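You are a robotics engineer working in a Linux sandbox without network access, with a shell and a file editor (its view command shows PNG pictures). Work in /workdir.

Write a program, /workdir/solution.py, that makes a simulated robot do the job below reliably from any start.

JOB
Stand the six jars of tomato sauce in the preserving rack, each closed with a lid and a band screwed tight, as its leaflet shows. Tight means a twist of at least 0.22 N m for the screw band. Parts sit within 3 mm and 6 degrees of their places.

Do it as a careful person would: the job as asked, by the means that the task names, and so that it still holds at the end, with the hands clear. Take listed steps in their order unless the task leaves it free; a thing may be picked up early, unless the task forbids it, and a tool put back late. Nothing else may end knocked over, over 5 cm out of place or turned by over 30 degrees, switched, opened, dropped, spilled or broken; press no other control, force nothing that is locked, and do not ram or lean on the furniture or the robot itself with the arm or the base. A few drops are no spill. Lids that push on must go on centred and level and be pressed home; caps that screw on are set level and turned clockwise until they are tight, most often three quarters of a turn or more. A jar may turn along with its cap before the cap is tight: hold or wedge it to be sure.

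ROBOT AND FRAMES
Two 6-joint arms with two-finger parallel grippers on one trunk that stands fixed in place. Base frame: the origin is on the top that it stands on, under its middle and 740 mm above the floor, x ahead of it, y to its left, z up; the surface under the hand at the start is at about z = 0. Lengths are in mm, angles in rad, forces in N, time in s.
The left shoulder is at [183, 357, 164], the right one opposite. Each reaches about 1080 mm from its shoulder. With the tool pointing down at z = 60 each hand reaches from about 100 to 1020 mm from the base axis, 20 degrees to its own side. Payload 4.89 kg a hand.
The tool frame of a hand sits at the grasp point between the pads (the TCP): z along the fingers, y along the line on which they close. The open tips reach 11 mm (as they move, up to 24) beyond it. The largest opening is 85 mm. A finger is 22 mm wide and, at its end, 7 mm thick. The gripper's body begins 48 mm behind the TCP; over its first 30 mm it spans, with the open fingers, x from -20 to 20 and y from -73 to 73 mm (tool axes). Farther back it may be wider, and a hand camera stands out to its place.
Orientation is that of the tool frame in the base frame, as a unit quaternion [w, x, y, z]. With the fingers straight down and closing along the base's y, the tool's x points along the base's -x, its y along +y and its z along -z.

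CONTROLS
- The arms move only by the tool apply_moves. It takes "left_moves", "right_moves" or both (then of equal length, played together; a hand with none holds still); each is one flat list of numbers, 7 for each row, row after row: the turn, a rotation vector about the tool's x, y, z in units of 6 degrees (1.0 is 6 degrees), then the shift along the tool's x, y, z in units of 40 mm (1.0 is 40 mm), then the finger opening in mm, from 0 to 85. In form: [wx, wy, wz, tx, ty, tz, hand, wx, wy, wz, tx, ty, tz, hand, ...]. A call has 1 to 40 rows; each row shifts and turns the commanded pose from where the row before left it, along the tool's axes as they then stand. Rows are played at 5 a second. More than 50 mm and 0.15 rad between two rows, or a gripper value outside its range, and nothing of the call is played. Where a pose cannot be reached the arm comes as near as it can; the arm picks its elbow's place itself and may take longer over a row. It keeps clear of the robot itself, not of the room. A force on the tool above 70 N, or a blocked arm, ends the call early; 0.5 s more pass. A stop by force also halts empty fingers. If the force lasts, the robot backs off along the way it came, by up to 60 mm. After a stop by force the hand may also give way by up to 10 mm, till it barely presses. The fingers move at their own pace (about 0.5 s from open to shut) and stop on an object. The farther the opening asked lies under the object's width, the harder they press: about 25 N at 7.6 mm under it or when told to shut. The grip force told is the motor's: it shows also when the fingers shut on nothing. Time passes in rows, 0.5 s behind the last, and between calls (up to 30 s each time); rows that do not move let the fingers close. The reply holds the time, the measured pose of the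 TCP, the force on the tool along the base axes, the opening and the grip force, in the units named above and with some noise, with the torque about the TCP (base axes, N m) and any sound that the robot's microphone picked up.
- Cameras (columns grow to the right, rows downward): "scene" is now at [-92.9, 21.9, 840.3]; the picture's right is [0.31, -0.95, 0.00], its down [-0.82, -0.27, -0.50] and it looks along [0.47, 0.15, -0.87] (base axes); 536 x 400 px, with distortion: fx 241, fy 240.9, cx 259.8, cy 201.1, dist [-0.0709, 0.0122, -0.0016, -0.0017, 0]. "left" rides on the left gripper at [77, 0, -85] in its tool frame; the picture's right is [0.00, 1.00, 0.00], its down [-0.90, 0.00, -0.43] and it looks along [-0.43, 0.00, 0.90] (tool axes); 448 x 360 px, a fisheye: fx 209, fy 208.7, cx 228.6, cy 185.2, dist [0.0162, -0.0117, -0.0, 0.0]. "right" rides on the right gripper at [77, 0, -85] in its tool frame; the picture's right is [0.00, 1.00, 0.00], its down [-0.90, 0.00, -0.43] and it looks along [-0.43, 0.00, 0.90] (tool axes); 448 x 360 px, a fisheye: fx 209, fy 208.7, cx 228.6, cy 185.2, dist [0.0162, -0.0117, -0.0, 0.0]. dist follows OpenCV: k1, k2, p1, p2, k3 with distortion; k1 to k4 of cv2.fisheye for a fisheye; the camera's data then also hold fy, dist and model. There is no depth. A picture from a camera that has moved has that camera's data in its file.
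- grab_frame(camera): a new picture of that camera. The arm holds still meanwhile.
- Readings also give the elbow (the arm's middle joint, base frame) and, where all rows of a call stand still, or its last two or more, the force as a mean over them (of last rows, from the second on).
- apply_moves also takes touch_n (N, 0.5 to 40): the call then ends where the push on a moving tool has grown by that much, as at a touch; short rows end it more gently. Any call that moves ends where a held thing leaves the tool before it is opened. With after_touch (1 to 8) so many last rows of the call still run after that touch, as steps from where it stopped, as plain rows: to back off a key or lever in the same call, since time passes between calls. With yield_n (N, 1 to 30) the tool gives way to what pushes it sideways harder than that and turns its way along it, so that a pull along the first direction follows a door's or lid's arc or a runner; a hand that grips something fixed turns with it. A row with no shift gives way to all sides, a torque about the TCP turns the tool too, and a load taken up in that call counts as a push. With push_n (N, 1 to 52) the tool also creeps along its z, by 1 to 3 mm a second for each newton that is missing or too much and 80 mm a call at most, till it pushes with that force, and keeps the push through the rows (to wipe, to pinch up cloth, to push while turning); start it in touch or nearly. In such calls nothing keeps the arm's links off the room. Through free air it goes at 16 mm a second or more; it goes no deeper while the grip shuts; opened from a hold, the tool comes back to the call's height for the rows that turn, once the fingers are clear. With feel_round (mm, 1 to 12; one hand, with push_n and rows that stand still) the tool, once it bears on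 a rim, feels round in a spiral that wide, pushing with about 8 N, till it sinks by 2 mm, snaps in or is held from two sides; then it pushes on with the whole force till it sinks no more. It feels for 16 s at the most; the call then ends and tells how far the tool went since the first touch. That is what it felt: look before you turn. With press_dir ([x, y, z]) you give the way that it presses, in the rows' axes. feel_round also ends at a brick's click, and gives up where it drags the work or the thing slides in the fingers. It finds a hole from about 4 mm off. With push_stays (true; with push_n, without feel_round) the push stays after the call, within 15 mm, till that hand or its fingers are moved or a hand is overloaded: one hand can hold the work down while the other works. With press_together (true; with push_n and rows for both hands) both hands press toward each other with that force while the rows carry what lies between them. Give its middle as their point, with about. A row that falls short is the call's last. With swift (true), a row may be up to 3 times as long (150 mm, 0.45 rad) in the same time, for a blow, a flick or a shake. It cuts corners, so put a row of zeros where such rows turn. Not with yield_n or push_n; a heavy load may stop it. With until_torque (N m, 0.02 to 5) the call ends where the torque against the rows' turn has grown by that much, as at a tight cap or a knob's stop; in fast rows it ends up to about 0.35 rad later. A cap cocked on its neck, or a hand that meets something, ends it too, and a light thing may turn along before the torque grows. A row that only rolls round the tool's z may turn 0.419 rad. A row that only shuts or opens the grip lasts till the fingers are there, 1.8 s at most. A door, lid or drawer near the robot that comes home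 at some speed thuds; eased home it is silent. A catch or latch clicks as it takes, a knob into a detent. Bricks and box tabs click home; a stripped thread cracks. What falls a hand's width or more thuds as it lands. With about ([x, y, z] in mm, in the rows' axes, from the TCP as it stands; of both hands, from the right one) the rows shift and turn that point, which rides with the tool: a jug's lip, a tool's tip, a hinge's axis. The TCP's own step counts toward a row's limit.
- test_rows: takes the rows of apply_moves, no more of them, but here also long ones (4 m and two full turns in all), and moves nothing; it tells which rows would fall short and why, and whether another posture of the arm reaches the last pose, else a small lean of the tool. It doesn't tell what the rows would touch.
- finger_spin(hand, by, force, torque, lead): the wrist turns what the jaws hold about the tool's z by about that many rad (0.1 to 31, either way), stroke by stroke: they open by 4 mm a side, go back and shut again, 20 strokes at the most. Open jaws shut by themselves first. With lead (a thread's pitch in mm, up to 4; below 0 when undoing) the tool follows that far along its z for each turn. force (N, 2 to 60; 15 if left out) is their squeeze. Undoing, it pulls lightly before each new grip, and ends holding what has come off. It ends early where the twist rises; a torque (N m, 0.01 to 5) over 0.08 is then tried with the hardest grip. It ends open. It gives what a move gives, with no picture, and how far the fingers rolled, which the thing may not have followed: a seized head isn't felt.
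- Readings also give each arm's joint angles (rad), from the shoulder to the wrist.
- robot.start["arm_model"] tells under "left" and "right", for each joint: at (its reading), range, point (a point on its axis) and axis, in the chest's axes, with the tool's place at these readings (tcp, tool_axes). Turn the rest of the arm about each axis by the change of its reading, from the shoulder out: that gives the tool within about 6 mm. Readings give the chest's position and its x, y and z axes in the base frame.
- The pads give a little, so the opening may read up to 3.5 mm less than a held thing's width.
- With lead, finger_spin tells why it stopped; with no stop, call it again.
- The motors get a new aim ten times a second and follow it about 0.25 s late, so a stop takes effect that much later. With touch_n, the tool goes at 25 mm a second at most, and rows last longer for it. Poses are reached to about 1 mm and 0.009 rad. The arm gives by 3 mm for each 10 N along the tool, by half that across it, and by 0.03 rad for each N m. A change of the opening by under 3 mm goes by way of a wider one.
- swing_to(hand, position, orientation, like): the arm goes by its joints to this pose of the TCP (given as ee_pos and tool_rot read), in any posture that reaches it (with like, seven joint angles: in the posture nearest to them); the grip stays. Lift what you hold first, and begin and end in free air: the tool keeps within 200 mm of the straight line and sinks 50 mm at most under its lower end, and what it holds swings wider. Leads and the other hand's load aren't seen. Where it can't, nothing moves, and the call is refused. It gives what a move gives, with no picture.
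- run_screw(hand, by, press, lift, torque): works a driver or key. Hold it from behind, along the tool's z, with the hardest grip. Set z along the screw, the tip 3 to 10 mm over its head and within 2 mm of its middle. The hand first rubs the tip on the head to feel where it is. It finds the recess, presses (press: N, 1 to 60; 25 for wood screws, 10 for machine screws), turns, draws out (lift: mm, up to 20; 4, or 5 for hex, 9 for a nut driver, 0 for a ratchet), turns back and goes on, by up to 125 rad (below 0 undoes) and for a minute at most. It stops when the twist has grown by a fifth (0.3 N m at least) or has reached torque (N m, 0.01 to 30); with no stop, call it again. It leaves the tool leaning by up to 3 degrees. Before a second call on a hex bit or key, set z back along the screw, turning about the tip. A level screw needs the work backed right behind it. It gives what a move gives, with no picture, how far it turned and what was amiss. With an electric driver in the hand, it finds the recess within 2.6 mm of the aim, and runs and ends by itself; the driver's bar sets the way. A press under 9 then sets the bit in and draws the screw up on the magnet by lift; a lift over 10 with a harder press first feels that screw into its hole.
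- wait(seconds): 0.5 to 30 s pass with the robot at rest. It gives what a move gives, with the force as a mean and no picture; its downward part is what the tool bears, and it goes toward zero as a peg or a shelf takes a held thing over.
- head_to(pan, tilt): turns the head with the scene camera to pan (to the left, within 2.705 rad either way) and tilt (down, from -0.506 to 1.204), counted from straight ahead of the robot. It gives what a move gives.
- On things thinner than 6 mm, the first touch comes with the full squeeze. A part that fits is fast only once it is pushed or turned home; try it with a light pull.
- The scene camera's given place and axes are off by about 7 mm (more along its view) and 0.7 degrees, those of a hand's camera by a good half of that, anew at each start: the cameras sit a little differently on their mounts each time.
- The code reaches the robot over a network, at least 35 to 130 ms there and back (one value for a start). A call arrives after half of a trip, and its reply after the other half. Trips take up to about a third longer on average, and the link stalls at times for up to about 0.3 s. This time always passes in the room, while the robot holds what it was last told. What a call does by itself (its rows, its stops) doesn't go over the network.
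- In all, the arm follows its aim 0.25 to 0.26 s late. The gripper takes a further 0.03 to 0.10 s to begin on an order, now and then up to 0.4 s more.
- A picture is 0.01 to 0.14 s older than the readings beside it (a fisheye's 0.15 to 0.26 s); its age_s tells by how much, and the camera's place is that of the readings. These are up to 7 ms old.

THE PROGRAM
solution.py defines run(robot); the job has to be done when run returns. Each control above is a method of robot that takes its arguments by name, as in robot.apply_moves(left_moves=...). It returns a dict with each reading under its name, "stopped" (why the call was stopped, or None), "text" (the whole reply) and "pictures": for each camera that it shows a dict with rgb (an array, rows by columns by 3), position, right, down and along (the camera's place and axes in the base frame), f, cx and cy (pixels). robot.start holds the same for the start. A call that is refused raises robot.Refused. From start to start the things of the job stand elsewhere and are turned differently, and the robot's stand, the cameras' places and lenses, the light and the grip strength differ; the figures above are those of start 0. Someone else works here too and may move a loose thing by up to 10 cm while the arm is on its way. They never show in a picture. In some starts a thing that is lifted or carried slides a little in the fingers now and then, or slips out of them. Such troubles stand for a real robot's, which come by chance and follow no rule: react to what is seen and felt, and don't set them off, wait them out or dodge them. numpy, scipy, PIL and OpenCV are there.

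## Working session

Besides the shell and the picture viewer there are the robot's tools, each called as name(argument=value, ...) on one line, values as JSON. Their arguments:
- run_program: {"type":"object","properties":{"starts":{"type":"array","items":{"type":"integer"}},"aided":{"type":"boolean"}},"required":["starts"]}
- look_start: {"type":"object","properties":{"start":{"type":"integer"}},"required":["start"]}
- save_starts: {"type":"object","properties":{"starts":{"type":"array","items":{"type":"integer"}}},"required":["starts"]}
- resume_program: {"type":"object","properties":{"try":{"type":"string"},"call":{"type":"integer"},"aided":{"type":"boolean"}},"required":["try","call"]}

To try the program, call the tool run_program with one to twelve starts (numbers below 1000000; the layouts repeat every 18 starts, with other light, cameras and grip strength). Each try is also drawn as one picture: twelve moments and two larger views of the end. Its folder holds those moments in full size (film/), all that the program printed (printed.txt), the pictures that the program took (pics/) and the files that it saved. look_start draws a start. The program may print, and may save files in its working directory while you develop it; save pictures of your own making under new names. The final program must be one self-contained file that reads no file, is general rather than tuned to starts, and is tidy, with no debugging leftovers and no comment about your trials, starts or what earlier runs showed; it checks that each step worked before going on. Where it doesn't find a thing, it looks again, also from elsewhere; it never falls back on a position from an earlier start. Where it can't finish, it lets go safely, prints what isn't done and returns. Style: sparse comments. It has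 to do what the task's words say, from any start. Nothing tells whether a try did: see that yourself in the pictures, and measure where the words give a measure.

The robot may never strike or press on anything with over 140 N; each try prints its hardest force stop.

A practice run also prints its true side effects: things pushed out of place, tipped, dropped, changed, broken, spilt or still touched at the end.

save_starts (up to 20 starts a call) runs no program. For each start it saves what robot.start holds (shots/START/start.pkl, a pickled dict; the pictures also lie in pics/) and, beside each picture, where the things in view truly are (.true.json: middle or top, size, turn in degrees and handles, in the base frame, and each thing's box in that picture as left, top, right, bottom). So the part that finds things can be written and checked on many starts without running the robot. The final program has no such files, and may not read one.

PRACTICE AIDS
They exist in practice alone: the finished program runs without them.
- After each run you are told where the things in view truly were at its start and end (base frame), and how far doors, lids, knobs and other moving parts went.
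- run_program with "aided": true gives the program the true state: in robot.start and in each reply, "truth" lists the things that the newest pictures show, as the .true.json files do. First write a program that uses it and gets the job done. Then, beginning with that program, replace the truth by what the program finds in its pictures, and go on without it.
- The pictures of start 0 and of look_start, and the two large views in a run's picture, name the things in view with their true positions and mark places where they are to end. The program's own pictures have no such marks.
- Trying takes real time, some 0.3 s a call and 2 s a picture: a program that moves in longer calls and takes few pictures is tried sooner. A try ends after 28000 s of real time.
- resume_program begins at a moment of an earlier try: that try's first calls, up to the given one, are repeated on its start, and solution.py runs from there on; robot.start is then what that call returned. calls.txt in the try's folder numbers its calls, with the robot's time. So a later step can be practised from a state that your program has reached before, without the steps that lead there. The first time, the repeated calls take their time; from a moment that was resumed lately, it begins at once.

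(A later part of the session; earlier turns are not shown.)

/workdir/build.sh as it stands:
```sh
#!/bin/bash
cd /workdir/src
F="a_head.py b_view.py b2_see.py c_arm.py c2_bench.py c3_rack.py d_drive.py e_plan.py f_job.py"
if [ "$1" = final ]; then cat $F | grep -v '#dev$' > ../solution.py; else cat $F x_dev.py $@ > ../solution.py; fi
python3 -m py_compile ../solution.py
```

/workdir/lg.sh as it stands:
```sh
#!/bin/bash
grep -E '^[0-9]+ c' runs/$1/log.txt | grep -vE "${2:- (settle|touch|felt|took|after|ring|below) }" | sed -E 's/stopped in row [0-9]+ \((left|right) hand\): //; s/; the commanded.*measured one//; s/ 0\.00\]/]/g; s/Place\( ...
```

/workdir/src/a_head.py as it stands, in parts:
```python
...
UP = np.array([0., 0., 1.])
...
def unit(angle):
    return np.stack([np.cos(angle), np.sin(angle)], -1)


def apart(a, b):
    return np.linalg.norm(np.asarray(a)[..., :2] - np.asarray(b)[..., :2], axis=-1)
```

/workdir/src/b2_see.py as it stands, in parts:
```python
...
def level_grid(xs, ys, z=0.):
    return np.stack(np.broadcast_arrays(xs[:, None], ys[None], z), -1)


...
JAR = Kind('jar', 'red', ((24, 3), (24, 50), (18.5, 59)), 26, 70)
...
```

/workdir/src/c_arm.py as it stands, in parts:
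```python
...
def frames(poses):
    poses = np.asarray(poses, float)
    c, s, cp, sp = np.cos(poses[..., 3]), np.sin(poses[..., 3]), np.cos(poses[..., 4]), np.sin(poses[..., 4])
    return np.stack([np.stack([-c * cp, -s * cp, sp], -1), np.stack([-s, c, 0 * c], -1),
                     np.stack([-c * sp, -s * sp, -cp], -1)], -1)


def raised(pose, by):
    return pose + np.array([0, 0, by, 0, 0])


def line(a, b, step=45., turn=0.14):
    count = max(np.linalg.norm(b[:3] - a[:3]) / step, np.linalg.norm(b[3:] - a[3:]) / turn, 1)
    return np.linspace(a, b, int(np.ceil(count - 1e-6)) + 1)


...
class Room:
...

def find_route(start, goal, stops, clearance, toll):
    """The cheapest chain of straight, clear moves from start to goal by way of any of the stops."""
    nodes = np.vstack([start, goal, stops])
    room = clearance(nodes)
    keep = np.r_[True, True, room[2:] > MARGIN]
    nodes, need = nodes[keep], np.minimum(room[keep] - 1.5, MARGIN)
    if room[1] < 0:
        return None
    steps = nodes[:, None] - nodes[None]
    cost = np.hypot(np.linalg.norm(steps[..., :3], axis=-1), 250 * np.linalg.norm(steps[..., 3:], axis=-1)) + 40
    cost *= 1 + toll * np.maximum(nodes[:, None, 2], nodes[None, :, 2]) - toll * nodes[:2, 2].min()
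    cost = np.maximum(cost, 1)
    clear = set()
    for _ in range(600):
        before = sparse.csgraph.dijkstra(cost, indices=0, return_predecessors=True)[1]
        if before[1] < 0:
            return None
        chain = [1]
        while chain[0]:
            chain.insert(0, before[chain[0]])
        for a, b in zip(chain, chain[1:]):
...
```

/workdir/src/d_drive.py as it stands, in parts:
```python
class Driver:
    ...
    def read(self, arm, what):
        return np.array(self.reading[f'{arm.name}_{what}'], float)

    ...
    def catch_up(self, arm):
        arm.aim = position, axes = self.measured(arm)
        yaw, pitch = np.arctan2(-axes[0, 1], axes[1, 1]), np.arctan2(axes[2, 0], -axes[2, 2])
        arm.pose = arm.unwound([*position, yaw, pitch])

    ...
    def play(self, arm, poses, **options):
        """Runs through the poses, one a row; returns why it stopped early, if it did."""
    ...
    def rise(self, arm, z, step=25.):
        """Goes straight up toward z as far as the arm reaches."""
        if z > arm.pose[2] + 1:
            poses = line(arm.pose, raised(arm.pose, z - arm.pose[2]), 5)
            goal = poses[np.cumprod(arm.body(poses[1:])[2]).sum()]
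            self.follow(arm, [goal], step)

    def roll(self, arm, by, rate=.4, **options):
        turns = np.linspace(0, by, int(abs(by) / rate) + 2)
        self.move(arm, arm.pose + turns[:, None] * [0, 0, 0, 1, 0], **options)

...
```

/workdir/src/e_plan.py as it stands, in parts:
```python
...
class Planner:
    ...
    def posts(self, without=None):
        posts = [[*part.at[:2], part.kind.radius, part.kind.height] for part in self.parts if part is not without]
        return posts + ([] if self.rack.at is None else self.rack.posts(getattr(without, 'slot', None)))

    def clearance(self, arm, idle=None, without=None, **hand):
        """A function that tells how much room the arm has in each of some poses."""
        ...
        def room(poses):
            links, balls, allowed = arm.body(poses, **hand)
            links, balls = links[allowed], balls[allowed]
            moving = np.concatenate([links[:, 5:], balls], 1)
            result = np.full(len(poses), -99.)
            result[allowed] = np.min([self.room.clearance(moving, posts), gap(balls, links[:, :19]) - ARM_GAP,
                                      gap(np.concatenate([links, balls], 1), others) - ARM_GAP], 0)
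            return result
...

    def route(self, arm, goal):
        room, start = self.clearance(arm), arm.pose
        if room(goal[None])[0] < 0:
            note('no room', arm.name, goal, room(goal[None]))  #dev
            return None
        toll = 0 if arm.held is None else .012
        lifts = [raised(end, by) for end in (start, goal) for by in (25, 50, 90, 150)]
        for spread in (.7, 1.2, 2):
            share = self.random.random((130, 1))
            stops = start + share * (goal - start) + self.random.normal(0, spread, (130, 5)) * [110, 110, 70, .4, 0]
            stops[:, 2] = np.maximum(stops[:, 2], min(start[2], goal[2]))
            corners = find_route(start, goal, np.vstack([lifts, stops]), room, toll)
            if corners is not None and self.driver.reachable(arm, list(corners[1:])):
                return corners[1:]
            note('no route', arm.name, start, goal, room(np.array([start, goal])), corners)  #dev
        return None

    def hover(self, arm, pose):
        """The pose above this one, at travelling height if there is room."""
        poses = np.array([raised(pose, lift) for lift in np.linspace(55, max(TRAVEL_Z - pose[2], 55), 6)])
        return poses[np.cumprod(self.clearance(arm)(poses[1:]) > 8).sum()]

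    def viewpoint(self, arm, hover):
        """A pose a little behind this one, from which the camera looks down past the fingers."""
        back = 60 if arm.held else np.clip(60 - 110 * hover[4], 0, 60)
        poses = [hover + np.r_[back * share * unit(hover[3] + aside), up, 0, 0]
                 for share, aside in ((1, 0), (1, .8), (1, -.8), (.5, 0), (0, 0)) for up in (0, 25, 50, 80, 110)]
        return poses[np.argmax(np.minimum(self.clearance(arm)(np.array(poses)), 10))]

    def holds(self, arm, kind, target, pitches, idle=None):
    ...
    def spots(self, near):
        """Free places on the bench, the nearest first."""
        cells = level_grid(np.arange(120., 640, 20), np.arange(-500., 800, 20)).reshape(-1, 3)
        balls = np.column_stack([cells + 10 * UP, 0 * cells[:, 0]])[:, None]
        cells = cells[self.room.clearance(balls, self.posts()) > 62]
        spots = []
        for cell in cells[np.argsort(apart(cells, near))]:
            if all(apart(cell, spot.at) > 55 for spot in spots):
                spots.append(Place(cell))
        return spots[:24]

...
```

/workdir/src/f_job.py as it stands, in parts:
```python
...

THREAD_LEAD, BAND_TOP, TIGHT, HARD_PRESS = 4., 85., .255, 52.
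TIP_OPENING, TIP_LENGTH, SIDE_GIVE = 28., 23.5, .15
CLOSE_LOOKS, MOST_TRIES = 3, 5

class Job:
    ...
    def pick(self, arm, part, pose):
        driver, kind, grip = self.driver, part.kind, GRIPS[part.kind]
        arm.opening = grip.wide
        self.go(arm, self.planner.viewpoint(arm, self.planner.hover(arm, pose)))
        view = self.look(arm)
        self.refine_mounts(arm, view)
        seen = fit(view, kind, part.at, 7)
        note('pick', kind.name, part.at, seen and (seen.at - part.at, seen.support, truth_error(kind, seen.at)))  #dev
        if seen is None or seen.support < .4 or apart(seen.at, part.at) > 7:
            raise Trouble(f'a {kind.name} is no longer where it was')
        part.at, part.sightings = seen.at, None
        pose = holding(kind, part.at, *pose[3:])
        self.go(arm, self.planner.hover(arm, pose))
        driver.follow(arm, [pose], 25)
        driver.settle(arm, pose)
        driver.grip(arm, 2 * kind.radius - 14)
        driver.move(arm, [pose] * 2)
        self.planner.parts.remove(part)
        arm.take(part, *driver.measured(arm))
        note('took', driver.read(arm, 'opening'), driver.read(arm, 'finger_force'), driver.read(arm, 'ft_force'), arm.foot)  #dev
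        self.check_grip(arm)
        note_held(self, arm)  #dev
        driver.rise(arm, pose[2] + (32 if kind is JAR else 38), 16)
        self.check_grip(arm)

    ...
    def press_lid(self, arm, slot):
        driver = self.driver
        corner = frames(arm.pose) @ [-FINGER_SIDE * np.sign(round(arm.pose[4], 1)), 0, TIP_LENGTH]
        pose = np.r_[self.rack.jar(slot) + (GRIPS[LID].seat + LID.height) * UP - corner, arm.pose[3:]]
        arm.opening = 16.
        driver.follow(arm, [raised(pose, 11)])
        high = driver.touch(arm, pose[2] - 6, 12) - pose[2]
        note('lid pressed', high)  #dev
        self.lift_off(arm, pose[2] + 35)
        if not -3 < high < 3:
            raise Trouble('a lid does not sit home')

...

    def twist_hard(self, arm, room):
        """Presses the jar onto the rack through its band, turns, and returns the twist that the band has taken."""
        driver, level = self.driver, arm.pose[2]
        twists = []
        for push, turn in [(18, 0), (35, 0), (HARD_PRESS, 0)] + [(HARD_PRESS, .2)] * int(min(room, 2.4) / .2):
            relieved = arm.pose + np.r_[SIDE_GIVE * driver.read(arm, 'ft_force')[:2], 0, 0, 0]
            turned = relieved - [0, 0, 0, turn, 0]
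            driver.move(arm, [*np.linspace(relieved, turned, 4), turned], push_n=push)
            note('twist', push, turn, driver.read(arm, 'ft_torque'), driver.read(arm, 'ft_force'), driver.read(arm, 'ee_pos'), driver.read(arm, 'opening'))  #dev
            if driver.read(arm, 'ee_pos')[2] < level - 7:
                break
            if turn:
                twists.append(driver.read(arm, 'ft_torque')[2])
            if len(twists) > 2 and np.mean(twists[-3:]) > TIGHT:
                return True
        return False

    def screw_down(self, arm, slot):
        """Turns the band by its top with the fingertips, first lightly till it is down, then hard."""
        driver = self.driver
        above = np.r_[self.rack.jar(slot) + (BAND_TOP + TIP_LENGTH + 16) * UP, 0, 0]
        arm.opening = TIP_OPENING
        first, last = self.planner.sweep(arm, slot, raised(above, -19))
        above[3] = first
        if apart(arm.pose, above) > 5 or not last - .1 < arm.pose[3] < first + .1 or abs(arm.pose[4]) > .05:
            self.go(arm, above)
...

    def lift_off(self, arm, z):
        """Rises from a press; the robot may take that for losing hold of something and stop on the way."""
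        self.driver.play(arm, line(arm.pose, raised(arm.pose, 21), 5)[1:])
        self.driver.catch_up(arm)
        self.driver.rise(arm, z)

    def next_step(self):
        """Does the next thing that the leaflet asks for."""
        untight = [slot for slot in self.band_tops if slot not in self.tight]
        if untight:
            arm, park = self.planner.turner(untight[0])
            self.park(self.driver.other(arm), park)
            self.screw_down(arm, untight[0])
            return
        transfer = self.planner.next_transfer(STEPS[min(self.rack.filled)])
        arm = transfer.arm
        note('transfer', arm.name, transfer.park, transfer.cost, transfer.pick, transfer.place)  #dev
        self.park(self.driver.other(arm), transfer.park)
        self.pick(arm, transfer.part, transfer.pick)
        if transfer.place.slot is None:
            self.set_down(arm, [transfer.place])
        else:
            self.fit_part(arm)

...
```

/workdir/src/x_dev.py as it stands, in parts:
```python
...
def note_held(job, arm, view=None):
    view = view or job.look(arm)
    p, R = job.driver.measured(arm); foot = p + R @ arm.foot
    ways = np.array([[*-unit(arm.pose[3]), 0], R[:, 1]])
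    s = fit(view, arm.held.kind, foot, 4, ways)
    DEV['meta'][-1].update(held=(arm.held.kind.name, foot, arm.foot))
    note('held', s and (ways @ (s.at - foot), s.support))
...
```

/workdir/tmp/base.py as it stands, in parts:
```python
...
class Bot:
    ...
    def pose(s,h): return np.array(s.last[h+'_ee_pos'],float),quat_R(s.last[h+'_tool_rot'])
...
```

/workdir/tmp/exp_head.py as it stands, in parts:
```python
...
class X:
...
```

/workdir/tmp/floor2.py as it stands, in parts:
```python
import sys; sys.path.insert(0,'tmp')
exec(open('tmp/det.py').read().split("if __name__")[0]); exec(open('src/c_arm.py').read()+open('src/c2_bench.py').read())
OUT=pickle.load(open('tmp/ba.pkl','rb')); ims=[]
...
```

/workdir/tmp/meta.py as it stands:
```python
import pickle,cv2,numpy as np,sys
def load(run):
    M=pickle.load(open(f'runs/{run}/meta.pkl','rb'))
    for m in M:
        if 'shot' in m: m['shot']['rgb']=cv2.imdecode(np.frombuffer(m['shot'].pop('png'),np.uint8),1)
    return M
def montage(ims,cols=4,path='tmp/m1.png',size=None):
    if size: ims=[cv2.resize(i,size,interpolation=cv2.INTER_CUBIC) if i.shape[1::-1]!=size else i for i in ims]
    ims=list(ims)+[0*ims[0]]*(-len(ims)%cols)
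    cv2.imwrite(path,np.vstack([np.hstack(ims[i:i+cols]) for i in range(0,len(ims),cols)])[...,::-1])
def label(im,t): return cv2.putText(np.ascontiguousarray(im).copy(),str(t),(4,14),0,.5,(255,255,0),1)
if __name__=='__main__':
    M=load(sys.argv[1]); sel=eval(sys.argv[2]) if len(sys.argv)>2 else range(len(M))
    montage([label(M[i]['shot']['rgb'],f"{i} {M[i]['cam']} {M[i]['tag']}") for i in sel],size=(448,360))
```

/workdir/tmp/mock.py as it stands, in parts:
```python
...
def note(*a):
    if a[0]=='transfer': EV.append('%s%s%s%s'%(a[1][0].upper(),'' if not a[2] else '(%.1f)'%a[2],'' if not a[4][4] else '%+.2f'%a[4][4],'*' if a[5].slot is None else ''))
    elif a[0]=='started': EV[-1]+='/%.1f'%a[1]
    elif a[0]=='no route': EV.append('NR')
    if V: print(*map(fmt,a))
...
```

```bash
cd /workdir && cat runs/019_start0/log.txt | cut -c1-200; cat runs/019_start0/printed.txt
```

```text
base F [-8.7  0.  53.1] T [-0.3   0.42  0.24] p [438.4 293.5 107.6] o 32.1 jar [437.0, 294.0, 39.0] y132.0 t0 band [438.0, 294.0, 74.0] rel 90.0 rack ([381.0, 253.0], -84.0)
STOP stopped in row 5 (left hand): the held thing left the tool; the commanded pose is now the measured one
grip F [ 0.2  0.4 -0.5] T [-0.01 -0.03  0.  ] p [434.5 294.   91.5] o 51.1 jar [435.0, 294.0, 39.0] y131.0 t0 band [435.0, 294.0, 74.0] rel 90.0 rack ([381.0, 253.0], -84.0)
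STOP stopped in row 6 (left hand): the force on the tool changed by as much as was asked; the commanded pose now lies on the 
down F [-0.2 -0.1 -1.8] T [ 0.03 -0.02 -0.04] p [319.  560.9  87.6] o 51.1 jar [319.0, 561.0, 35.0] y131.0 t0 band [319.0, 561.0, 71.0] rel 90.0 rack ([381.0, 253.0], -84.0)
STOP stopped in row 4 (left hand): the force on the tool changed by as much as was asked; the commanded pose now lies on the 
pressed F [-0.3 -1.8 50.2] T [-0.25  0.36  0.01] p [321.6 564.9 101.9] o 31.8 jar [318.0, 560.0, 35.0] y131.0 t0 band [318.0, 560.0, 70.0] rel 91.0 rack ([381.0, 253.0], -84.0)
step 0 F [ 1.6 -2.3 50.4] T [-0.18  0.38  0.36] p [321.1 564.6 101.9] o 32.0 jar [318.0, 560.0, 35.0] y130.0 t0 band [318.0, 560.0, 70.0] rel 90.0 rack ([381.0, 253.0], -84.0)
step 1 F [-0.3 -1.6 52.5] T [-0.2   0.38  0.49] p [321.2 564.6 101.7] o 32.4 jar [318.0, 560.0, 35.0] y128.0 t0 band [318.0, 560.0, 70.0] rel 90.0 rack ([381.0, 253.0], -84.0)
step 2 F [-0.4 -2.3 52.5] T [-0.25  0.43  0.4 ] p [321.2 564.6 101.7] o 32.4 jar [317.0, 560.0, 35.0] y125.0 t0 band [317.0, 560.0, 70.0] rel 91.0 rack ([381.0, 253.0], -84.0)
step 3 F [-0.7 -3.6 52.4] T [-0.25  0.42  0.49] p [321.1 564.5 101.7] o 32.4 jar [317.0, 560.0, 35.0] y123.0 t0 band [317.0, 560.0, 70.0] rel 90.0 rack ([381.0, 253.0], -84.0)
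step 4 F [-0.3 -3.  52.4] T [-0.23  0.4   0.41] p [321.  564.5 101.7] o 32.4 jar [317.0, 560.0, 35.0] y121.0 t0 band [317.0, 560.0, 70.0] rel 90.0 rack ([381.0, 253.0], -84.0)
step 5 F [ 0.  -3.  50.2] T [-0.17  0.37  0.4 ] p [321.2 564.3 102. ] o 32.0 jar [316.0, 560.0, 35.0] y119.0 t0 band [316.0, 560.0, 70.0] rel 90.0 rack ([381.0, 253.0], -84.0)
step 6 F [-2.2 -1.1 53.2] T [-0.14  0.54  0.45] p [321.6 564.2 101.9] o 32.0 jar [316.0, 560.0, 35.0] y117.0 t0 band [316.0, 560.0, 70.0] rel 90.0 rack ([381.0, 253.0], -84.0)
step 7 F [-0.8 -0.5 52.5] T [-0.11  0.41  0.46] p [321.6 564.  101.8] o 32.6 jar [316.0, 560.0, 35.0] y115.0 t0 band [316.0, 560.0, 70.0] rel 90.0 rack ([381.0, 253.0], -84.0)
step 8 F [-0.3 -1.1 49.7] T [-0.12  0.39  0.44] p [320.8 563.7 102.1] o 31.8 jar [316.0, 560.0, 35.0] y113.0 t0 band [316.0, 560.0, 70.0] rel 90.0 rack ([381.0, 253.0], -84.0)
step 9 F [-1.1 -1.2 49.3] T [-0.1   0.39  0.49] p [320.6 563.5 102.1] o 31.8 jar [316.0, 561.0, 35.0] y110.0 t0 band [316.0, 561.0, 70.0] rel 90.0 rack ([381.0, 253.0], -84.0)
step 10 F [-1.  -3.2 49.7] T [-0.15  0.35  0.4 ] p [320.3 563.3 102.1] o 32.6 jar [316.0, 561.0, 35.0] y108.0 t0 band [316.0, 561.0, 70.0] rel 90.0 rack ([381.0, 253.0], -84.0)
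step 11 F [ 0.1 -3.6 50.3] T [-0.07  0.43  0.42] p [320.7 563.5 102.1] o 32.0 jar [315.0, 561.0, 35.0] y106.0 t0 band [315.0, 561.0, 70.0] rel 90.0 rack ([381.0, 253.0], -84.0)
step 12 F [-2.1 -4.  52.1] T [-0.18  0.53  0.49] p [320.8 563.4 101.9] o 32.3 jar [315.0, 561.0, 35.0] y104.0 t0 band [315.0, 561.0, 70.0] rel 90.0 rack ([381.0, 253.0], -84.0)
step 13 F [-0.7 -0.3 48. ] T [-0.01  0.41  0.43] p [320.8 563.  102. ] o 31.9 jar [315.0, 561.0, 35.0] y102.0 t0 band [315.0, 561.0, 70.0] rel 90.0 rack ([381.0, 253.0], -84.0)
```

```bash
cd /workdir && ./lg.sh 014_start5 " (settle|after|ring|below) " | awk '$1>270' | grep -vE 'survey|locate' | head -70 | cut -c1-150; echo; for r in 014_start7 014_start0; do echo $r; ./lg.sh $r " (settle|after|ring|below|twist) " | grep -B5 -A4 TROUBLE | cut -c1-150; done
```

```text
272 c207 p27 took 42.4 28.6 [-0.20 -0.80 1.00] [0.10 0.00 30.30]
273 c209 p28 held ([-0.02 0.58] 0.766)
280 c214 p29 held ([-0.28 0.70] 0.688)
280 c214 p29 measure 0.0373 0.595 [0.00 -0.20]
280 c214 p29 seat 5 [387.23 373.71 98.50 -1.51] [390.90 313.82 118.50 -1.51] ([0.41 0.85] [0.64 0.56])
286 c219 p29 touch T [387.00 373.80 99.20] [-0.40 -0.70 0.60]
286 c219 p29 lowered 0.9 [-0.65 -0.66 0.90]
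292 c223 p29 touch T [387.80 373.50 107.10] [0.00 -0.20 0.80]
292 c223 p29 lid pressed 0.6
295 c225 p29 transfer left 0 4.21 [432.60 215.01 30.50 -0.26] [444.35, 411.32 slot=0)
299 c229 p30 pick lid [432.60 215.01] ([0.08 0.65] 1 [-0.33 0.66])
306 c235 p30 took 42.3 28.8 [-0.30 0.10 -0.50] [0.10 0.00 30.80]
306 c237 p31 held ([-0.23 0.55] 0.859)
311 c240 p31 STOPPED the held thing left the tool
311 c240 p31 TROUBLE the left arm was stopped: the held thing left the tool
340 c263 p36 no room right [540.00 140.00 340.00 1.00 0.30] [-99.00]
350 c271 p38 transfer left 0 5.97 [261.07 219.46 30.50 -0.26] [440.68, 477.97 slot=1)
359 c277 p39 pick lid [261.07 219.46] ([-0.11 0.54] 1 [-0.04])
368 c285 p39 took 42.6 28.9 [-0.10 0.90 0.80] [0.57 -0.00 30.90]
369 c287 p40 held ([-0.22 0.38] 0.703)
377 c292 p41 held ([0.27 0.73] 0.531)
377 c292 p41 measure 0.0383 0.652 [-2.10 1.20]
377 c292 p41 seat 1 [440.68 477.97 98.50 0.58] [491.00 510.64 118.50 0.58] ([-2.10 1.20] [-1.42 0.17])
383 c297 p41 touch T [439.70 479.00 98.90] [0.70 0.30 -0.60]
383 c297 p41 lowered 1.42e-14 [0.64 -0.48]
389 c301 p41 touch T [438.80 478.80 107.00] [0.00 0.20 1.20]
389 c301 p41 lid pressed 0.5
392 c303 p41 transfer left 0 5.04 [268.63 106.43 30.50 -0.52] [320.1 , 472.96 slot=3)
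396 c307 p42 pick lid [268.63 106.43] ([-0.09 0.51] 1 [-0.46 -0.06])
404 c315 p42 took 42.6 28.6 [-0.20 -0.20 0.10] [0.54 0.00 30.20]
405 c317 p43 held ([-0.14 0.08] 0.75)
415 c322 p44 held ([1.52 0.96] 0.531)
415 c322 p44 measure 0.0181 0.576 [3.20 0.20]
415 c322 p44 seat 3 [320.10 472.96 98.50 2.67] [302.39 530.28 118.50 2.67] ([3.20 0.20] [1.30 0.16])
422 c329 p44 touch T [323.90 473.30 101.80] [0.40 -0.10 -0.40]
439 c330 p44 felt None ((-1.8 -1.1 -0.1))
440 c331 p44 touch T [322.10 472.50 101.60] [1.00 2.20 0.10]
440 c331 p44 lowered 3.4 [-0.72 -0.90 3.40]
440 c331 p44 TROUBLE the lid does not go into its place
449 c337 p44 touch T [280.10 580.70 33.30] [0.10 0.60 -1.00]
449 c337 p44 lowered 3.1 [-0.17 0.24 3.10]
479 c360 p49 no room right [540.00 140.00 340.00 1.00 0.30] [-99.00]
489 c368 p51 transfer left 0 5.27 [279.60 580.19 30.50 1.31] [322.47, 473.49 slot=3)
499 c374 p52 pick lid [279.60 580.19] ([-0.13 0.43] 1 [-0.53 -0.38])
507 c382 p52 took 42.9 28.7 [-0.30 0.10 1.10] [0.74 -0.00 30.00]
508 c384 p53 held ([-0.15 0.81] 0.781)
515 c389 p54 held ([-0.91 0.63] 0.594)
515 c389 p54 measure 0.0193 0.556 [1.80 1.20]
515 c389 p54 seat 3 [322.47 473.49 98.50 2.67] [304.77 530.82 118.50 2.67] ([1.80 1.20] [0.27 0.69])
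520 c394 p54 touch T [323.30 474.70 98.00] [-0.70 -0.50]
520 c394 p54 lowered -0.0011 [-0.31 -0.33 -0.00]
526 c398 p54 touch T [324.70 474.90 107.00] [0.50 0.30 0.80]
526 c398 p54 lid pressed 0.5
529 c400 p54 transfer left 0 6.18 [111.61 84.38 30.50 -1.57] [446.34, 412.5  slot=0)
537 c404 p55 pick lid [111.61 84.38] ([-0.19 0.17] 1 [-0.58 -0.45])
546 c412 p55 took 42.9 29 [-0.50 -0.10 1.00] [0.20 -0.00 30.60]
547 c414 p56 held ([0.12 0.26] 0.75)
554 c419 p57 held ([0.78 0.16] 0.469)
554 c419 p57 measure 0.0245 0.522 [-4.90 0.30]
554 c419 p57 seat 0 [446.34 412.50 98.50 -0.47] [499.80 385.26 118.50 -0.47] ([-4.90 0.30] [-0.56 0.80])
562 c426 p57 touch T [441.10 414.30 99.60] [2.30 -0.80 1.20]
562 c426 p57 lowered 0.999 [-0.52 1.59 1.00]
568 c430 p57 touch T [440.80 414.10 107.10] [-0.10 -0.60 1.20]
568 c430 p57 lid pressed 0.6
571 c432 p57 transfer left 0 7.09 [73.51 245.66 28.61 -2.09 0.45] [376.82, 512.3  slot=2)
576 c436 p58 pick lid [77.64 252.82] ([-0.23 0.06] 1 [-0.58 -0.12])
582 c442 p58 took 42.4 28.5 [0.60 0.00 0.30] [-5.03 -0.00 29.75]
583 c444 p59 held ([0.38 0.39] 0.75)
593 c449 p60 held ([0.58 1.16] 0.797)
593 c449 p60 measure 0.0178 0.688 [1.20 0.20]

014_start7
1029 c766 p79 measure 0.0521 0.53 [1.00 -0.90]
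1029 c766 p79 band seen 0 ([1.00 -0.90] [2.18 0.45])
1032 c768 p79 touch T [372.50 102.00 109.30] [0.10 0.40 0.50]
1032 c768 p79 band top 85.8 5.8 [0.32 0.55]
1056 c784 p79 STOPPED the held thing left the tool
1056 c784 p79 TROUBLE the right arm was stopped: the held thing left the tool
1104 c824 p88 locate 2.04 0.531 4.01 (0.266 0.28 0.256 0.272 0.336 0.297)
1104 c824 p88 survey 9 740.0 790.0 [309.53 132.64] -27 (0 0 0) [0.00 0.01 -0.00 0.31 1.25 8.42] [-0.01 -0.01 0.00 0.86 0.48 4.10]
1113 c830 p89 measure 0.0516 0.578 [2.10 -0.50]
1113 c830 p89 band seen 0 ([2.10 -0.50] [2.67 0.05])
1117 c833 p89 touch T [372.80 101.00 108.80] [-0.50 -0.50 1.80]
1117 c833 p89 band top 85.3 5.8 [0.13 -0.05]
1131 c842 p89 STOPPED the held thing left the tool
1131 c842 p89 TROUBLE the right arm was stopped: the held thing left the tool
1139 c846 p89 end real 1581.5 cpu 19.7
014_start0
187 c159 p22 seat 4 [320.30 207.53 63.55 -2.50 0.65] [272.07 171.84 93.55 -2.50 0.65] ([-0.40 -0.20] [0.16 -1.09])
196 c166 p22 touch T [320.30 206.40 63.80] [-0.60 0.30 -1.20]
196 c166 p22 lowered -0.0924 [0.83 -0.61 -0.09]
199 c168 p22 transfer left 0 11.5 [112.24 554.76 59.55 0.79 0.65] [443.62, 225.08 slot=0)
206 c172 p23 pick jar [107.11 549.63 -0.00] None
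206 c172 p23 TROUBLE a jar is no longer where it was
248 c206 p31 locate 1.03 0.703 3.44 (0.171 0.299 0.231 0.218 0.24 0.356)
248 c206 p31 survey 8 840.0 790.0 [383.26 252.10] -23.5 (1 6 6) [0.01 0.01 -0.01 0.66 0.52 -4.75] [-0.00 0.00 0.00 -2.21 -0.56 5.67]
248 c206 p31 transfer left 0 10.4 [152.37 612.87 61.63 1.05 0.25] [446.08, 224.79 slot=0)
257 c212 p32 pick jar [150.89 610.30 -0.00] ([-0.04 -0.07] 1 [-0.16 0.23])
```

```bash
cd /workdir && ./lg.sh 014_start7 " (settle|after|ring|below) " | grep -E ' c(77[89]|78[0-4]|83[5-9]|84[0-9]) '; ./lg.sh 014_start5 | grep -E 'survey|TROUBLE'; python3 - <<'E'
import sys; sys.path.insert(0,'tmp')
from meta import *
M=load('014_start5')
print(len(M))
for i in (31,32,33,35,38,39,len(M)-1):
    T=M[i]['truth']; print(i,[(t['centre'],t['tilt']) for t in T if 'lid' in t['name'] and t['centre'][2]<60 and t['centre'][0]>440])
ims=[label(M[i]['shot']['rgb'],i) for i in (31,32,33,34,35,43,44,54,57)]
montage(ims,3,size=(448,360))
E
```

```text
1048 c778 p79 twist 52 0.2 [0.06 0.12 0.25] [-4.50 -1.90 52.80] [371.00 100.50 107.50] 31.7
1049 c779 p79 twist 52 0.2 [0.07 -0.10 0.23] [-3.70 -1.60 54.00] [370.70 100.10 107.50] 31.7
1051 c780 p79 twist 52 0.2 [0.03 -0.12 0.22] [-1.70 -0.70 52.40] [370.50 100.20 107.50] 31.3
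1052 c781 p79 twist 52 0.2 [-0.02 -0.12 0.23] [-2.80 -0.20 53.30] [370.10 100.10 107.50] 31.4
1054 c782 p79 twist 52 0.2 [-0.06 -0.04 0.25] [-1.70 -0.10 52.80] [370.00 100.10 107.50] 31.4
1056 c784 p79 STOPPED the held thing left the tool
1056 c784 p79 TROUBLE the right arm was stopped: the held thing left the tool
1120 c835 p89 twist 35 0 [-0.12 0.14 -0.01] [-3.30 -1.00 36.00] [373.20 102.00 108.20] 29.3
1122 c836 p89 twist 52 0 [-0.33 0.20] [-5.80 -5.40 53.50] [373.20 102.70 107.60] 31.4
1124 c837 p89 twist 52 0.2 [-0.20 0.13 0.20] [-0.90 -2.10 52.80] [374.10 102.50 107.60] 31.4
1125 c838 p89 twist 52 0.2 [-0.08 0.19 0.25] [0.50 -2.50 50.00] [373.30 102.40 107.70] 30.7
1127 c839 p89 twist 52 0.2 [-0.09 0.19 0.21] [-1.20 -2.00 51.20] [373.40 101.90 107.70] 31.2
1128 c840 p89 twist 52 0.2 [-0.17 0.15 0.33] [-3.70 -2.60 52.70] [372.80 101.60 107.60] 31.2
1131 c842 p89 STOPPED the held thing left the tool
1131 c842 p89 TROUBLE the right arm was stopped: the held thing left the tool
1139 c846 p89 end real 1581.5 cpu 19.7
37 c30 p6 survey 7 1040.0 790.0 [376.29 442.66] -26 (6 6 6) [0.00 -0.00 -0.01 1.22 0.92 -1.46] [-0.01 0.01 -0.00 -0.58 -3.25 3.04]
311 c240 p31 TROUBLE the left arm was stopped: the held thing left the tool
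350 c271 p38 survey 7 1040.0 790.0 [383.23 440.66] -27 (0 4 6) [0.00 -0.00 -0.01 0.70 0.14 -1.92] [-0.01 0.01 -0.00 -0.75 -3.18 3.27]
440 c331 p44 TROUBLE the lid does not go into its place
489 c368 p51 survey 7 1040.0 790.0 [383.51 442.39] -27 (0 3 6) [0.00 -0.00 -0.01 0.70 0.14 -1.92] [-0.01 0.01 -0.00 -0.75 -3.18 3.27]
608 c460 p60 TROUBLE no loose lid is to be seen
646 c489 p67 survey 7 1040.0 790.0 [382.98 443.32] -26.5 (0 0 6) [0.00 -0.00 -0.01 0.70 0.14 -1.92] [-0.01 0.01 -0.00 -0.75 -3.18 3.27]
646 c489 p67 TROUBLE no loose lid is to be seen
685 c521 p75 survey 8 1040.0 790.0 [383.84 443.49] -27 (0 0 6) [0.00 -0.00 -0.01 0.70 0.14 -1.92] [-0.01 0.01 -0.00 -0.75 -3.18 3.27]
685 c521 p75 TROUBLE no loose lid is to be seen
724 c553 p83 survey 8 1040.0 790.0 [383.69 442.72] -27 (0 0 6) [0.00 -0.00 -0.01 0.70 0.14 -1.92] [-0.01 0.01 -0.00 -0.75 -3.18 3.27]
724 c553 p83 TROUBLE no loose lid is to be seen
84
31 []
32 [([495.0, 404.0, 10.0], 11)]
33 [([495.0, 404.0, 10.0], 11)]
35 [([495.0, 404.0, 10.0], 11)]
38 [([495.0, 404.0, 10.0], 11)]
39 [([495.0, 404.0, 10.0], 11)]
83 [([495.0, 404.0, 11.0], 12)]
```

View /workdir/tmp/m1.png

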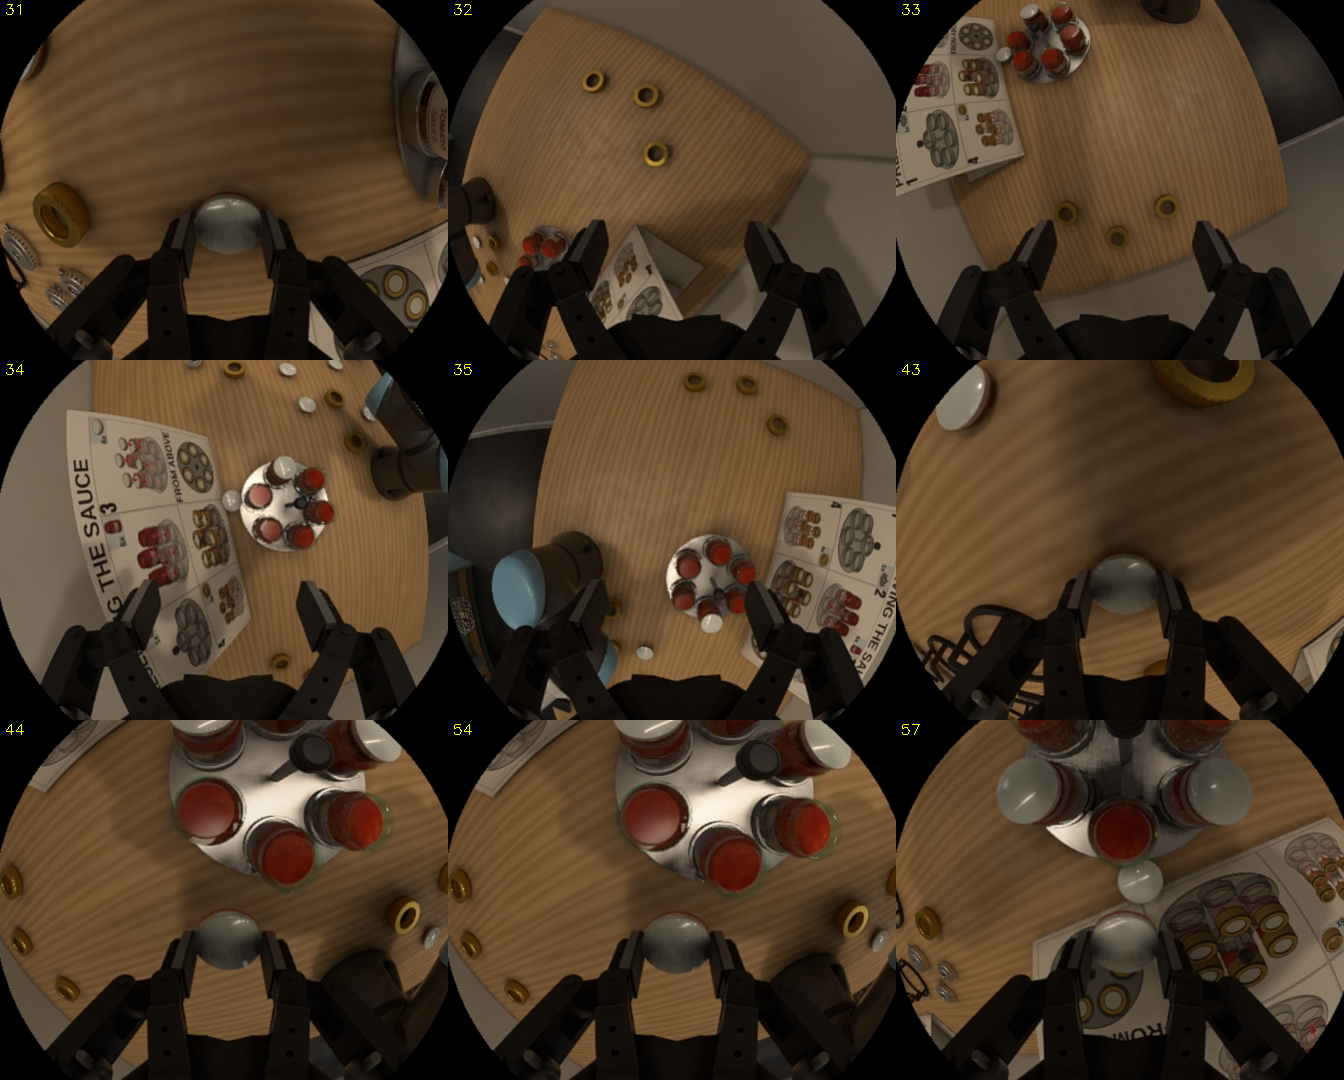

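```bash
cd /workdir && for r in 013_start0 013_start2 013_start10; do echo $r; ./lg.sh $r " (settle|after|ring|below|twist|felt) " | grep -B4 -A1 'STOPPED the held' | grep -vE 'twist|touch' | head -14 | cut -c1-140; done; python3 - <<'E'
import re,glob,numpy as np
P=[];F=[]
for f in glob.glob('runs/014_*/log.txt'):
    for l in open(f):
        if ' settle ' in l:
            e=[np.array(list(map(float,x.split()))) for x in re.findall(r'\[([^\]]*)\]',l)]
            F.append((e[0],e[-1],len(e)))
            if len(e)>2: P.append((e[0],e[1]))
P=np.array(P); print(len(P),'corr slope',[(P[:,0,i]*P[:,1,i]).sum()/(P[:,0,i]**2).sum() for i in range(3)])
a=np.array([f[0] for f in F]); b=np.array([f[1] for f in F]); print(len(F),'first rms',a.std(0),a.mean(0),'final',b.std(0),b.mean(0)); 
print(np.percentile(np.hypot(a[:,0],a[:,1]),[50,90,99]),np.percentile(np.hypot(b[:,0],b[:,1]),[50,90,99]))
E
```

```text
013_start0
82 c67 p11 transfer left 0 4.02 [318.27 580.86 62.00 1.05] [319.37, 279.35 slot=3)
86 c71 p12 pick jar [318.27 580.86] ([-0.83 0.59] 0.875 [-0.56 0.45])
92 c77 p12 took 51.1 25.3 [-0.20 0.20 1.60] [0.14 -0.00 62.50]
93 c79 p13 held ([-0.11 0.87] 0.516)
97 c82 p13 STOPPED the held thing left the tool
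97 c82 p13 TROUBLE the left arm was stopped: the held thing left the tool
--
744 c592 p96 transfer right 0 3.98 [259.42 159.34 30.50 1.05] [341.52, 213.32 slot=4)
749 c596 p97 pick lid [259.42 159.34] ([0.39 0.74] 1 [0.81 0.08])
759 c605 p97 took 42.5 24.3 [0.00 0.10 2.00] [0.54 0.00 31.50]
760 c607 p98 held ([0.34 0.01] 0.719)
763 c610 p98 STOPPED the held thing left the tool
763 c610 p98 TROUBLE the right arm was stopped: the held thing left the tool
013_start2
682 c543 p78 band top 85.2 1.05 5.8
684 c544 p78 ran 1.05 [337.90 14.60 108.20 2.59] [-1.60 -1.60 7.70] [-0.03 0.11 0.03]
690 c548 p78 band top 85.2 0 5.8
703 c556 p78 STOPPED the held thing left the tool
703 c556 p78 TROUBLE the right arm was stopped: the held thing left the tool
013_start10
799 c623 p87 band top 85.3 1.05 5.8
801 c624 p87 ran 1.05 [275.50 23.20 108.50 2.70] [-0.90 -0.40 6.50] [-0.09 0.04]
809 c631 p87 band top 85.2 0 5.8
821 c639 p87 STOPPED the held thing left the tool
821 c639 p87 TROUBLE the right arm was stopped: the held thing left the tool
--
945 c733 p102 band top 86.3 1.05 5.8
947 c734 p102 ran 1.05 [402.50 78.40 109.20 2.60 0.01] [2.50 -4.00 8.10] [-0.15 -0.02 0.05]
956 c741 p102 band top 85.6 0 5.8
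970 c749 p102 STOPPED the held thing left the tool
970 c749 p102 TROUBLE the right arm was stopped: the held thing left the tool
--
1109 c852 p117 band top 85.2 0 5.8
1138 c870 p117 band top 85 0 5.8
155 corr slope [np.float64(-0.21856717643436316), np.float64(-0.2128184527912604), np.float64(-0.06509634318482276)]
192 first rms [0.71841549 0.58262991 0.87429127] [ 0.04010417  0.01151042 -0.17317708] final [0.32216268 0.33254845 0.40212424] [ 0.01302083  0.00473958 -0.00755208]
[0.68428793 1.34986737 2.82134443] [0.35651062 0.69579252 1.2339596 ]
```

```bash
cd /workdir && python3 - <<'E'
import re
def sub(path,a,b):
    s=open(path).read(); assert s.count(a)==1,(path,a,s.count(a)); open(path,'w').write(s.replace(a,b))
f='src/f_job.py'
s=open(f).read()
i=s.index('    def twist_hard'); j=s.index('    def screw_down')
s=s[:i]+'''    def press_and_turn(self, arm, push, turn=0., **options):
        """Pushes down and turns clockwise, giving way to the sideways force; returns why it stopped, if it did."""
        driver = self.driver
        relieved = arm.pose + np.r_[SIDE_GIVE * driver.read(arm, 'ft_force')[:2], 0, 0, 0]
        turned = relieved - [0, 0, 0, turn, 0]
        stopped = driver.play(arm, np.linspace(relieved, turned, 5), push_n=push, **options)
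        note('twist', push, turn, driver.read(arm, 'ft_torque'), driver.read(arm, 'ft_force'), driver.read(arm, 'ee_pos'), driver.read(arm, 'opening'), stopped and stopped[30:50])  #dev
        return stopped or ''

    def twist_hard(self, arm, room):
        """Holds the jar fast by pressing it onto the rack, and turns; True once the band has taken the full twist."""
        driver, level = self.driver, arm.pose[2]
        for push, turn in [(18, 0), (35, 0), (HARD_PRESS, 0)] + [(HARD_PRESS, .3)] * int(min(room - .5, 2.5) / .3):
            if self.press_and_turn(arm, push, turn) or driver.read(arm, 'ee_pos')[2] < level - 7:
                break
            if turn and driver.read(arm, 'ft_torque')[2] > SEATED:
                self.press_and_turn(arm, push)
                return 'torque' in self.press_and_turn(arm, push, .5, until_torque=TIGHT)
        return False

'''+s[j:]
i=s.index('    def lift_off'); j=s.index('    def next_step')
s=s[:i]+s[j:]
s=s.replace('self.lift_off(arm, ','self.driver.lift_off(arm, ')
s=s.replace('''        self.driver.lift_off(arm, pose[2] + 35)''','''        driver.lift_off(arm, pose[2] + 35)''').replace('self.driver.lift_off(arm, above[2])','driver.lift_off(arm, above[2])')
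s=s.replace('THREAD_LEAD, BAND_TOP, TIGHT, HARD_PRESS = 4., 85., .255, 52.','THREAD_LEAD, BAND_TOP, SEATED, TIGHT, HARD_PRESS = 4., 85., .17, .32, 52.')
s=s.replace('''        note_held(self, arm)  #dev
        driver.rise(arm, pose[2] + (32 if kind is JAR else 38), 16)''','''        driver.rise(arm, pose[2] + CARRY_HEIGHT, 16)''')
s=s.replace('CLOSE_LOOKS, MOST_TRIES = 3, 5','CARRY_HEIGHT, CLOSE_LOOKS, MOST_TRIES = 26., 3, 5')
open(f,'w').write(s)
sub('src/d_drive.py','''    def roll(self''','''    def lift_off(self, arm, z):
        """Rises from a press, which the robot may take for losing hold of something and stop for."""
        for _ in range(3):
            if not self.play(arm, line(arm.pose, raised(arm.pose, 21), 7)[1:]):
                break
        self.catch_up(arm)
        self.rise(arm, z)

    def roll(self''')
sub('src/c_arm.py','''def find_route(start, goal, stops, clearance, toll):''','''def find_route(start, goal, stops, clearance, toll):''')
sub('src/c_arm.py','''    cost *= 1 + toll * np.maximum(nodes[:, None, 2], nodes[None, :, 2]) - toll * nodes[:2, 2].min()
    cost = np.maximum(cost, 1)
''','''    if toll:
        cost *= 1 + np.mean([toll(nodes[None] + share * steps) for share in np.linspace(.04, .96, 12)], 0)
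''')
sub('src/e_plan.py','''    def route(self, arm, goal):''','''    def open_bench(self):
        """For each cell of the bench, how far off the nearest thing is."""
        cells = level_grid(Room.X, Room.Y, 10.)
        bases = [[*arm.base[:2], 100, 100] for arm in self.driver.arms]
        return self.room.clearance(np.dstack([cells, 0 * cells[..., 0]])[:, :, None], self.posts() + bases)

    def harm(self, arm):
        """A function that tells how bad it would be to lose the held part in each of some poses."""
        free, offset = self.open_bench(), frames(arm.pose) @ arm.foot

        def harm(poses):
            cell = (poses[..., :2] + offset[:2] - [Room.X[0], Room.Y[0]]) / Room.CELL
            beside = ndimage.map_coordinates(free, np.moveaxis(cell, -1, 0), order=1) - arm.held.kind.radius
            return 4 * np.clip(1 - beside / 9, 0, 1) + np.maximum(poses[..., 2] + offset[2] - 25, 0) / 80
        return harm

    def route(self, arm, goal):''')
sub('src/e_plan.py','''        toll = 0 if arm.held is None else .012
        lifts = [raised(end, by) for end in (start, goal) for by in (25, 50, 90, 150)]
''','''        harm, lowest = arm.held and self.harm(arm), min(start[2], goal[2])
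        lifts = [raised(end, by) for end in (start, goal) for by in (25, 50, 90, 150, lowest - end[2])]
''')
sub('src/e_plan.py','''            stops[:, 2] = np.maximum(stops[:, 2], min(start[2], goal[2]))
            corners = find_route(start, goal, np.vstack([lifts, stops]), room, toll)
''','''            stops[:, 2] = np.maximum(stops[:, 2], lowest)
            if arm.held:
                outward = stops[::2, :2] - self.rack.at[:2]
                stops[::2, :2] += outward * np.maximum(150 / apart(outward, [0, 0]) - 1, 0)[:, None]
            corners = find_route(start, goal, np.vstack([lifts, stops]), room, harm)
''')
sub('src/e_plan.py','''        back = 60 if arm.held else np.clip(60 - 110 * hover[4], 0, 60)
        poses = [hover + np.r_[back * share * unit(hover[3] + aside), up, 0, 0]
                 for share, aside in ((1, 0), (1, .8), (1, -.8), (.5, 0), (0, 0)) for up in (0, 25, 50, 80, 110)]
        return poses[np.argmax(np.minimum(self.clearance(arm)(np.array(poses)), 10))]
''','''        back = 68 if arm.held else np.clip(60 - 110 * hover[4], 0, 60)
        poses = np.array([hover + np.r_[back * share * unit(hover[3] + aside), up, 0, 0]
                          for share, aside in ((1, 0), (1, .8), (1, -.8), (.5, 0), (0, 0))
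                          for up in (0, 25, 50, 80, 110)])
        merit = np.minimum(self.clearance(arm)(poses), 10) - .04 * np.arange(len(poses))
        return poses[np.argmax(merit - (.4 * self.harm(arm)(poses) if arm.held else 0))]
''')
sub('src/e_plan.py','''        cells = level_grid(np.arange(120., 640, 20), np.arange(-500., 800, 20)).reshape(-1, 3)
        balls = np.column_stack([cells + 10 * UP, 0 * cells[:, 0]])[:, None]
        cells = cells[self.room.clearance(balls, self.posts()) > 62]
''','''        cells = level_grid(Room.X, Room.Y)[self.open_bench() > 62]
        cells = cells[(cells[:, 0] >= 120) & (cells[:, 0] < 640)]
''')
E
./build.sh && cat tmp/mock.py
```

```text
import sys,glob,pickle,os,time; sys.path.insert(0,'tmp'); from meta import load
src=open('solution.py').read(); os.chdir('tmp'); exec(src); os.chdir('..')
OUT=pickle.load(open('tmp/ba.pkl','rb'))
class Mock:
    class Refused(Exception): pass
    def __init__(s,start):
        s.start=start; s.t=0; s.st={h:[np.array(start[h+'_ee_pos']),Rotation.from_quat(np.roll(start[h+'_tool_rot'],-1)).as_matrix()] for h in('left','right')}
    def test_rows(s,**k): return {}
    def apply_moves(s,**k):
        h='left' if 'left_moves' in k else 'right'; p,R=s.st[h]; rows=np.reshape(k[h+'_moves'],(-1,7)); assert 1<=len(rows)<=40
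        for r in rows:
            a=np.linalg.norm(r[:3])*np.radians(6); pure=np.abs(r[[0,1,3,4,5]]).max()<1e-4
            assert np.linalg.norm(r[3:6])*40<=50 and a<=(.419 if pure else .15),r
            p=p+R@r[3:6]*40; R=R@Rotation.from_rotvec(r[:3]*np.radians(6)).as_matrix()
        s.st[h]=[p,R]; s.t+=.2*len(rows)+.6
        return {'stopped':None,'clock':s.t,h+'_ee_pos':p,h+'_tool_rot':np.roll(Rotation.from_matrix(R).as_quat(),1)}
def world(run):
    f='tmp/world_%s.pkl'%run
    if not os.path.exists(f):
        M=[m for m in load(run) if m['tag'] in('survey','park') and m['cam']!='scene']; V=[]
        for c in('left','right'):
            own=[View(m['shot'],OUT[run][0][c]) for m in M if m['cam']==c]; t=wood_tint(own)
            for v in own: classify(v,t)
            V+=own
        pickle.dump((np.any([bare_bench(v) for v in V],0),[t['yaw'] for m in M for t in m['truth'] if 'rack' in t['name']][0]),open(f,'wb'))
    return pickle.load(open(f,'rb'))
def survey(self,shift):
    bare,yaw=world(RUN); K={k.name:k for k in STEPS}
    if self.rack.at is None:
        self.rack.at=np.r_[[p for k,p in OUT[RUN][1] if k=='rack'][0],0]; self.rack.turn=np.radians(yaw)
        self.planner.parts=[Part(K[k],np.r_[p,0]) for k,p in OUT[RUN][1] if k!='rack']
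        known=[post[:3] for post in self.planner.posts()]+[[*arm.base[:2],100] for arm in self.driver.arms]
        self.room.left_wall,self.room.back_wall=find_walls(bare); self.room.set_heights(guess_heights(bare,np.array(known+[[0,0,66]])+[0,0,24]))
Job.survey=survey; Job.look=lambda s,a:None; Job.check_grip=lambda s,a:None; Job.twist_hard=lambda s,a,r:.3
fit=lambda v,k,at,*a:Sighting(k,None,at,1,0); note_held=note_after=lambda *a:None; Rack.measure=lambda s,v,slot:s.ring(slot)
def touch(s,arm,z,force=4): s.move(arm,line(arm.pose,raised(arm.pose,z+(6 if arm.opening<=28 else 4)-arm.pose[2]),3)[1:]); return arm.pose[2]
Driver.touch=touch; EV=[]
def note(*a):
    if a[0]=='transfer': EV.append('%s%s%s%s'%(a[1][0].upper(),'' if not a[2] else '(%.1f)'%a[2],'' if not a[4][4] else '%+.2f'%a[4][4],'*' if a[5].slot is None else ''))
    elif a[0]=='started': EV[-1]+='/%.1f'%a[1]
    elif a[0]=='no route': EV.append('NR')
    if V: print(*map(fmt,a))
V=len(sys.argv)>2
for RUN in sorted(OUT):
    n=RUN.split('start')[1]
    if len(sys.argv)>1 and n not in sys.argv[1].split(','): continue
    r=Mock(pickle.load(open('shots/%s/start.pkl'%n,'rb'))); EV.clear(); t=time.time(); _run(r); print(n,'%.0fs cpu %.0f'%(r.t,time.time()-t),*EV,flush=True)
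```

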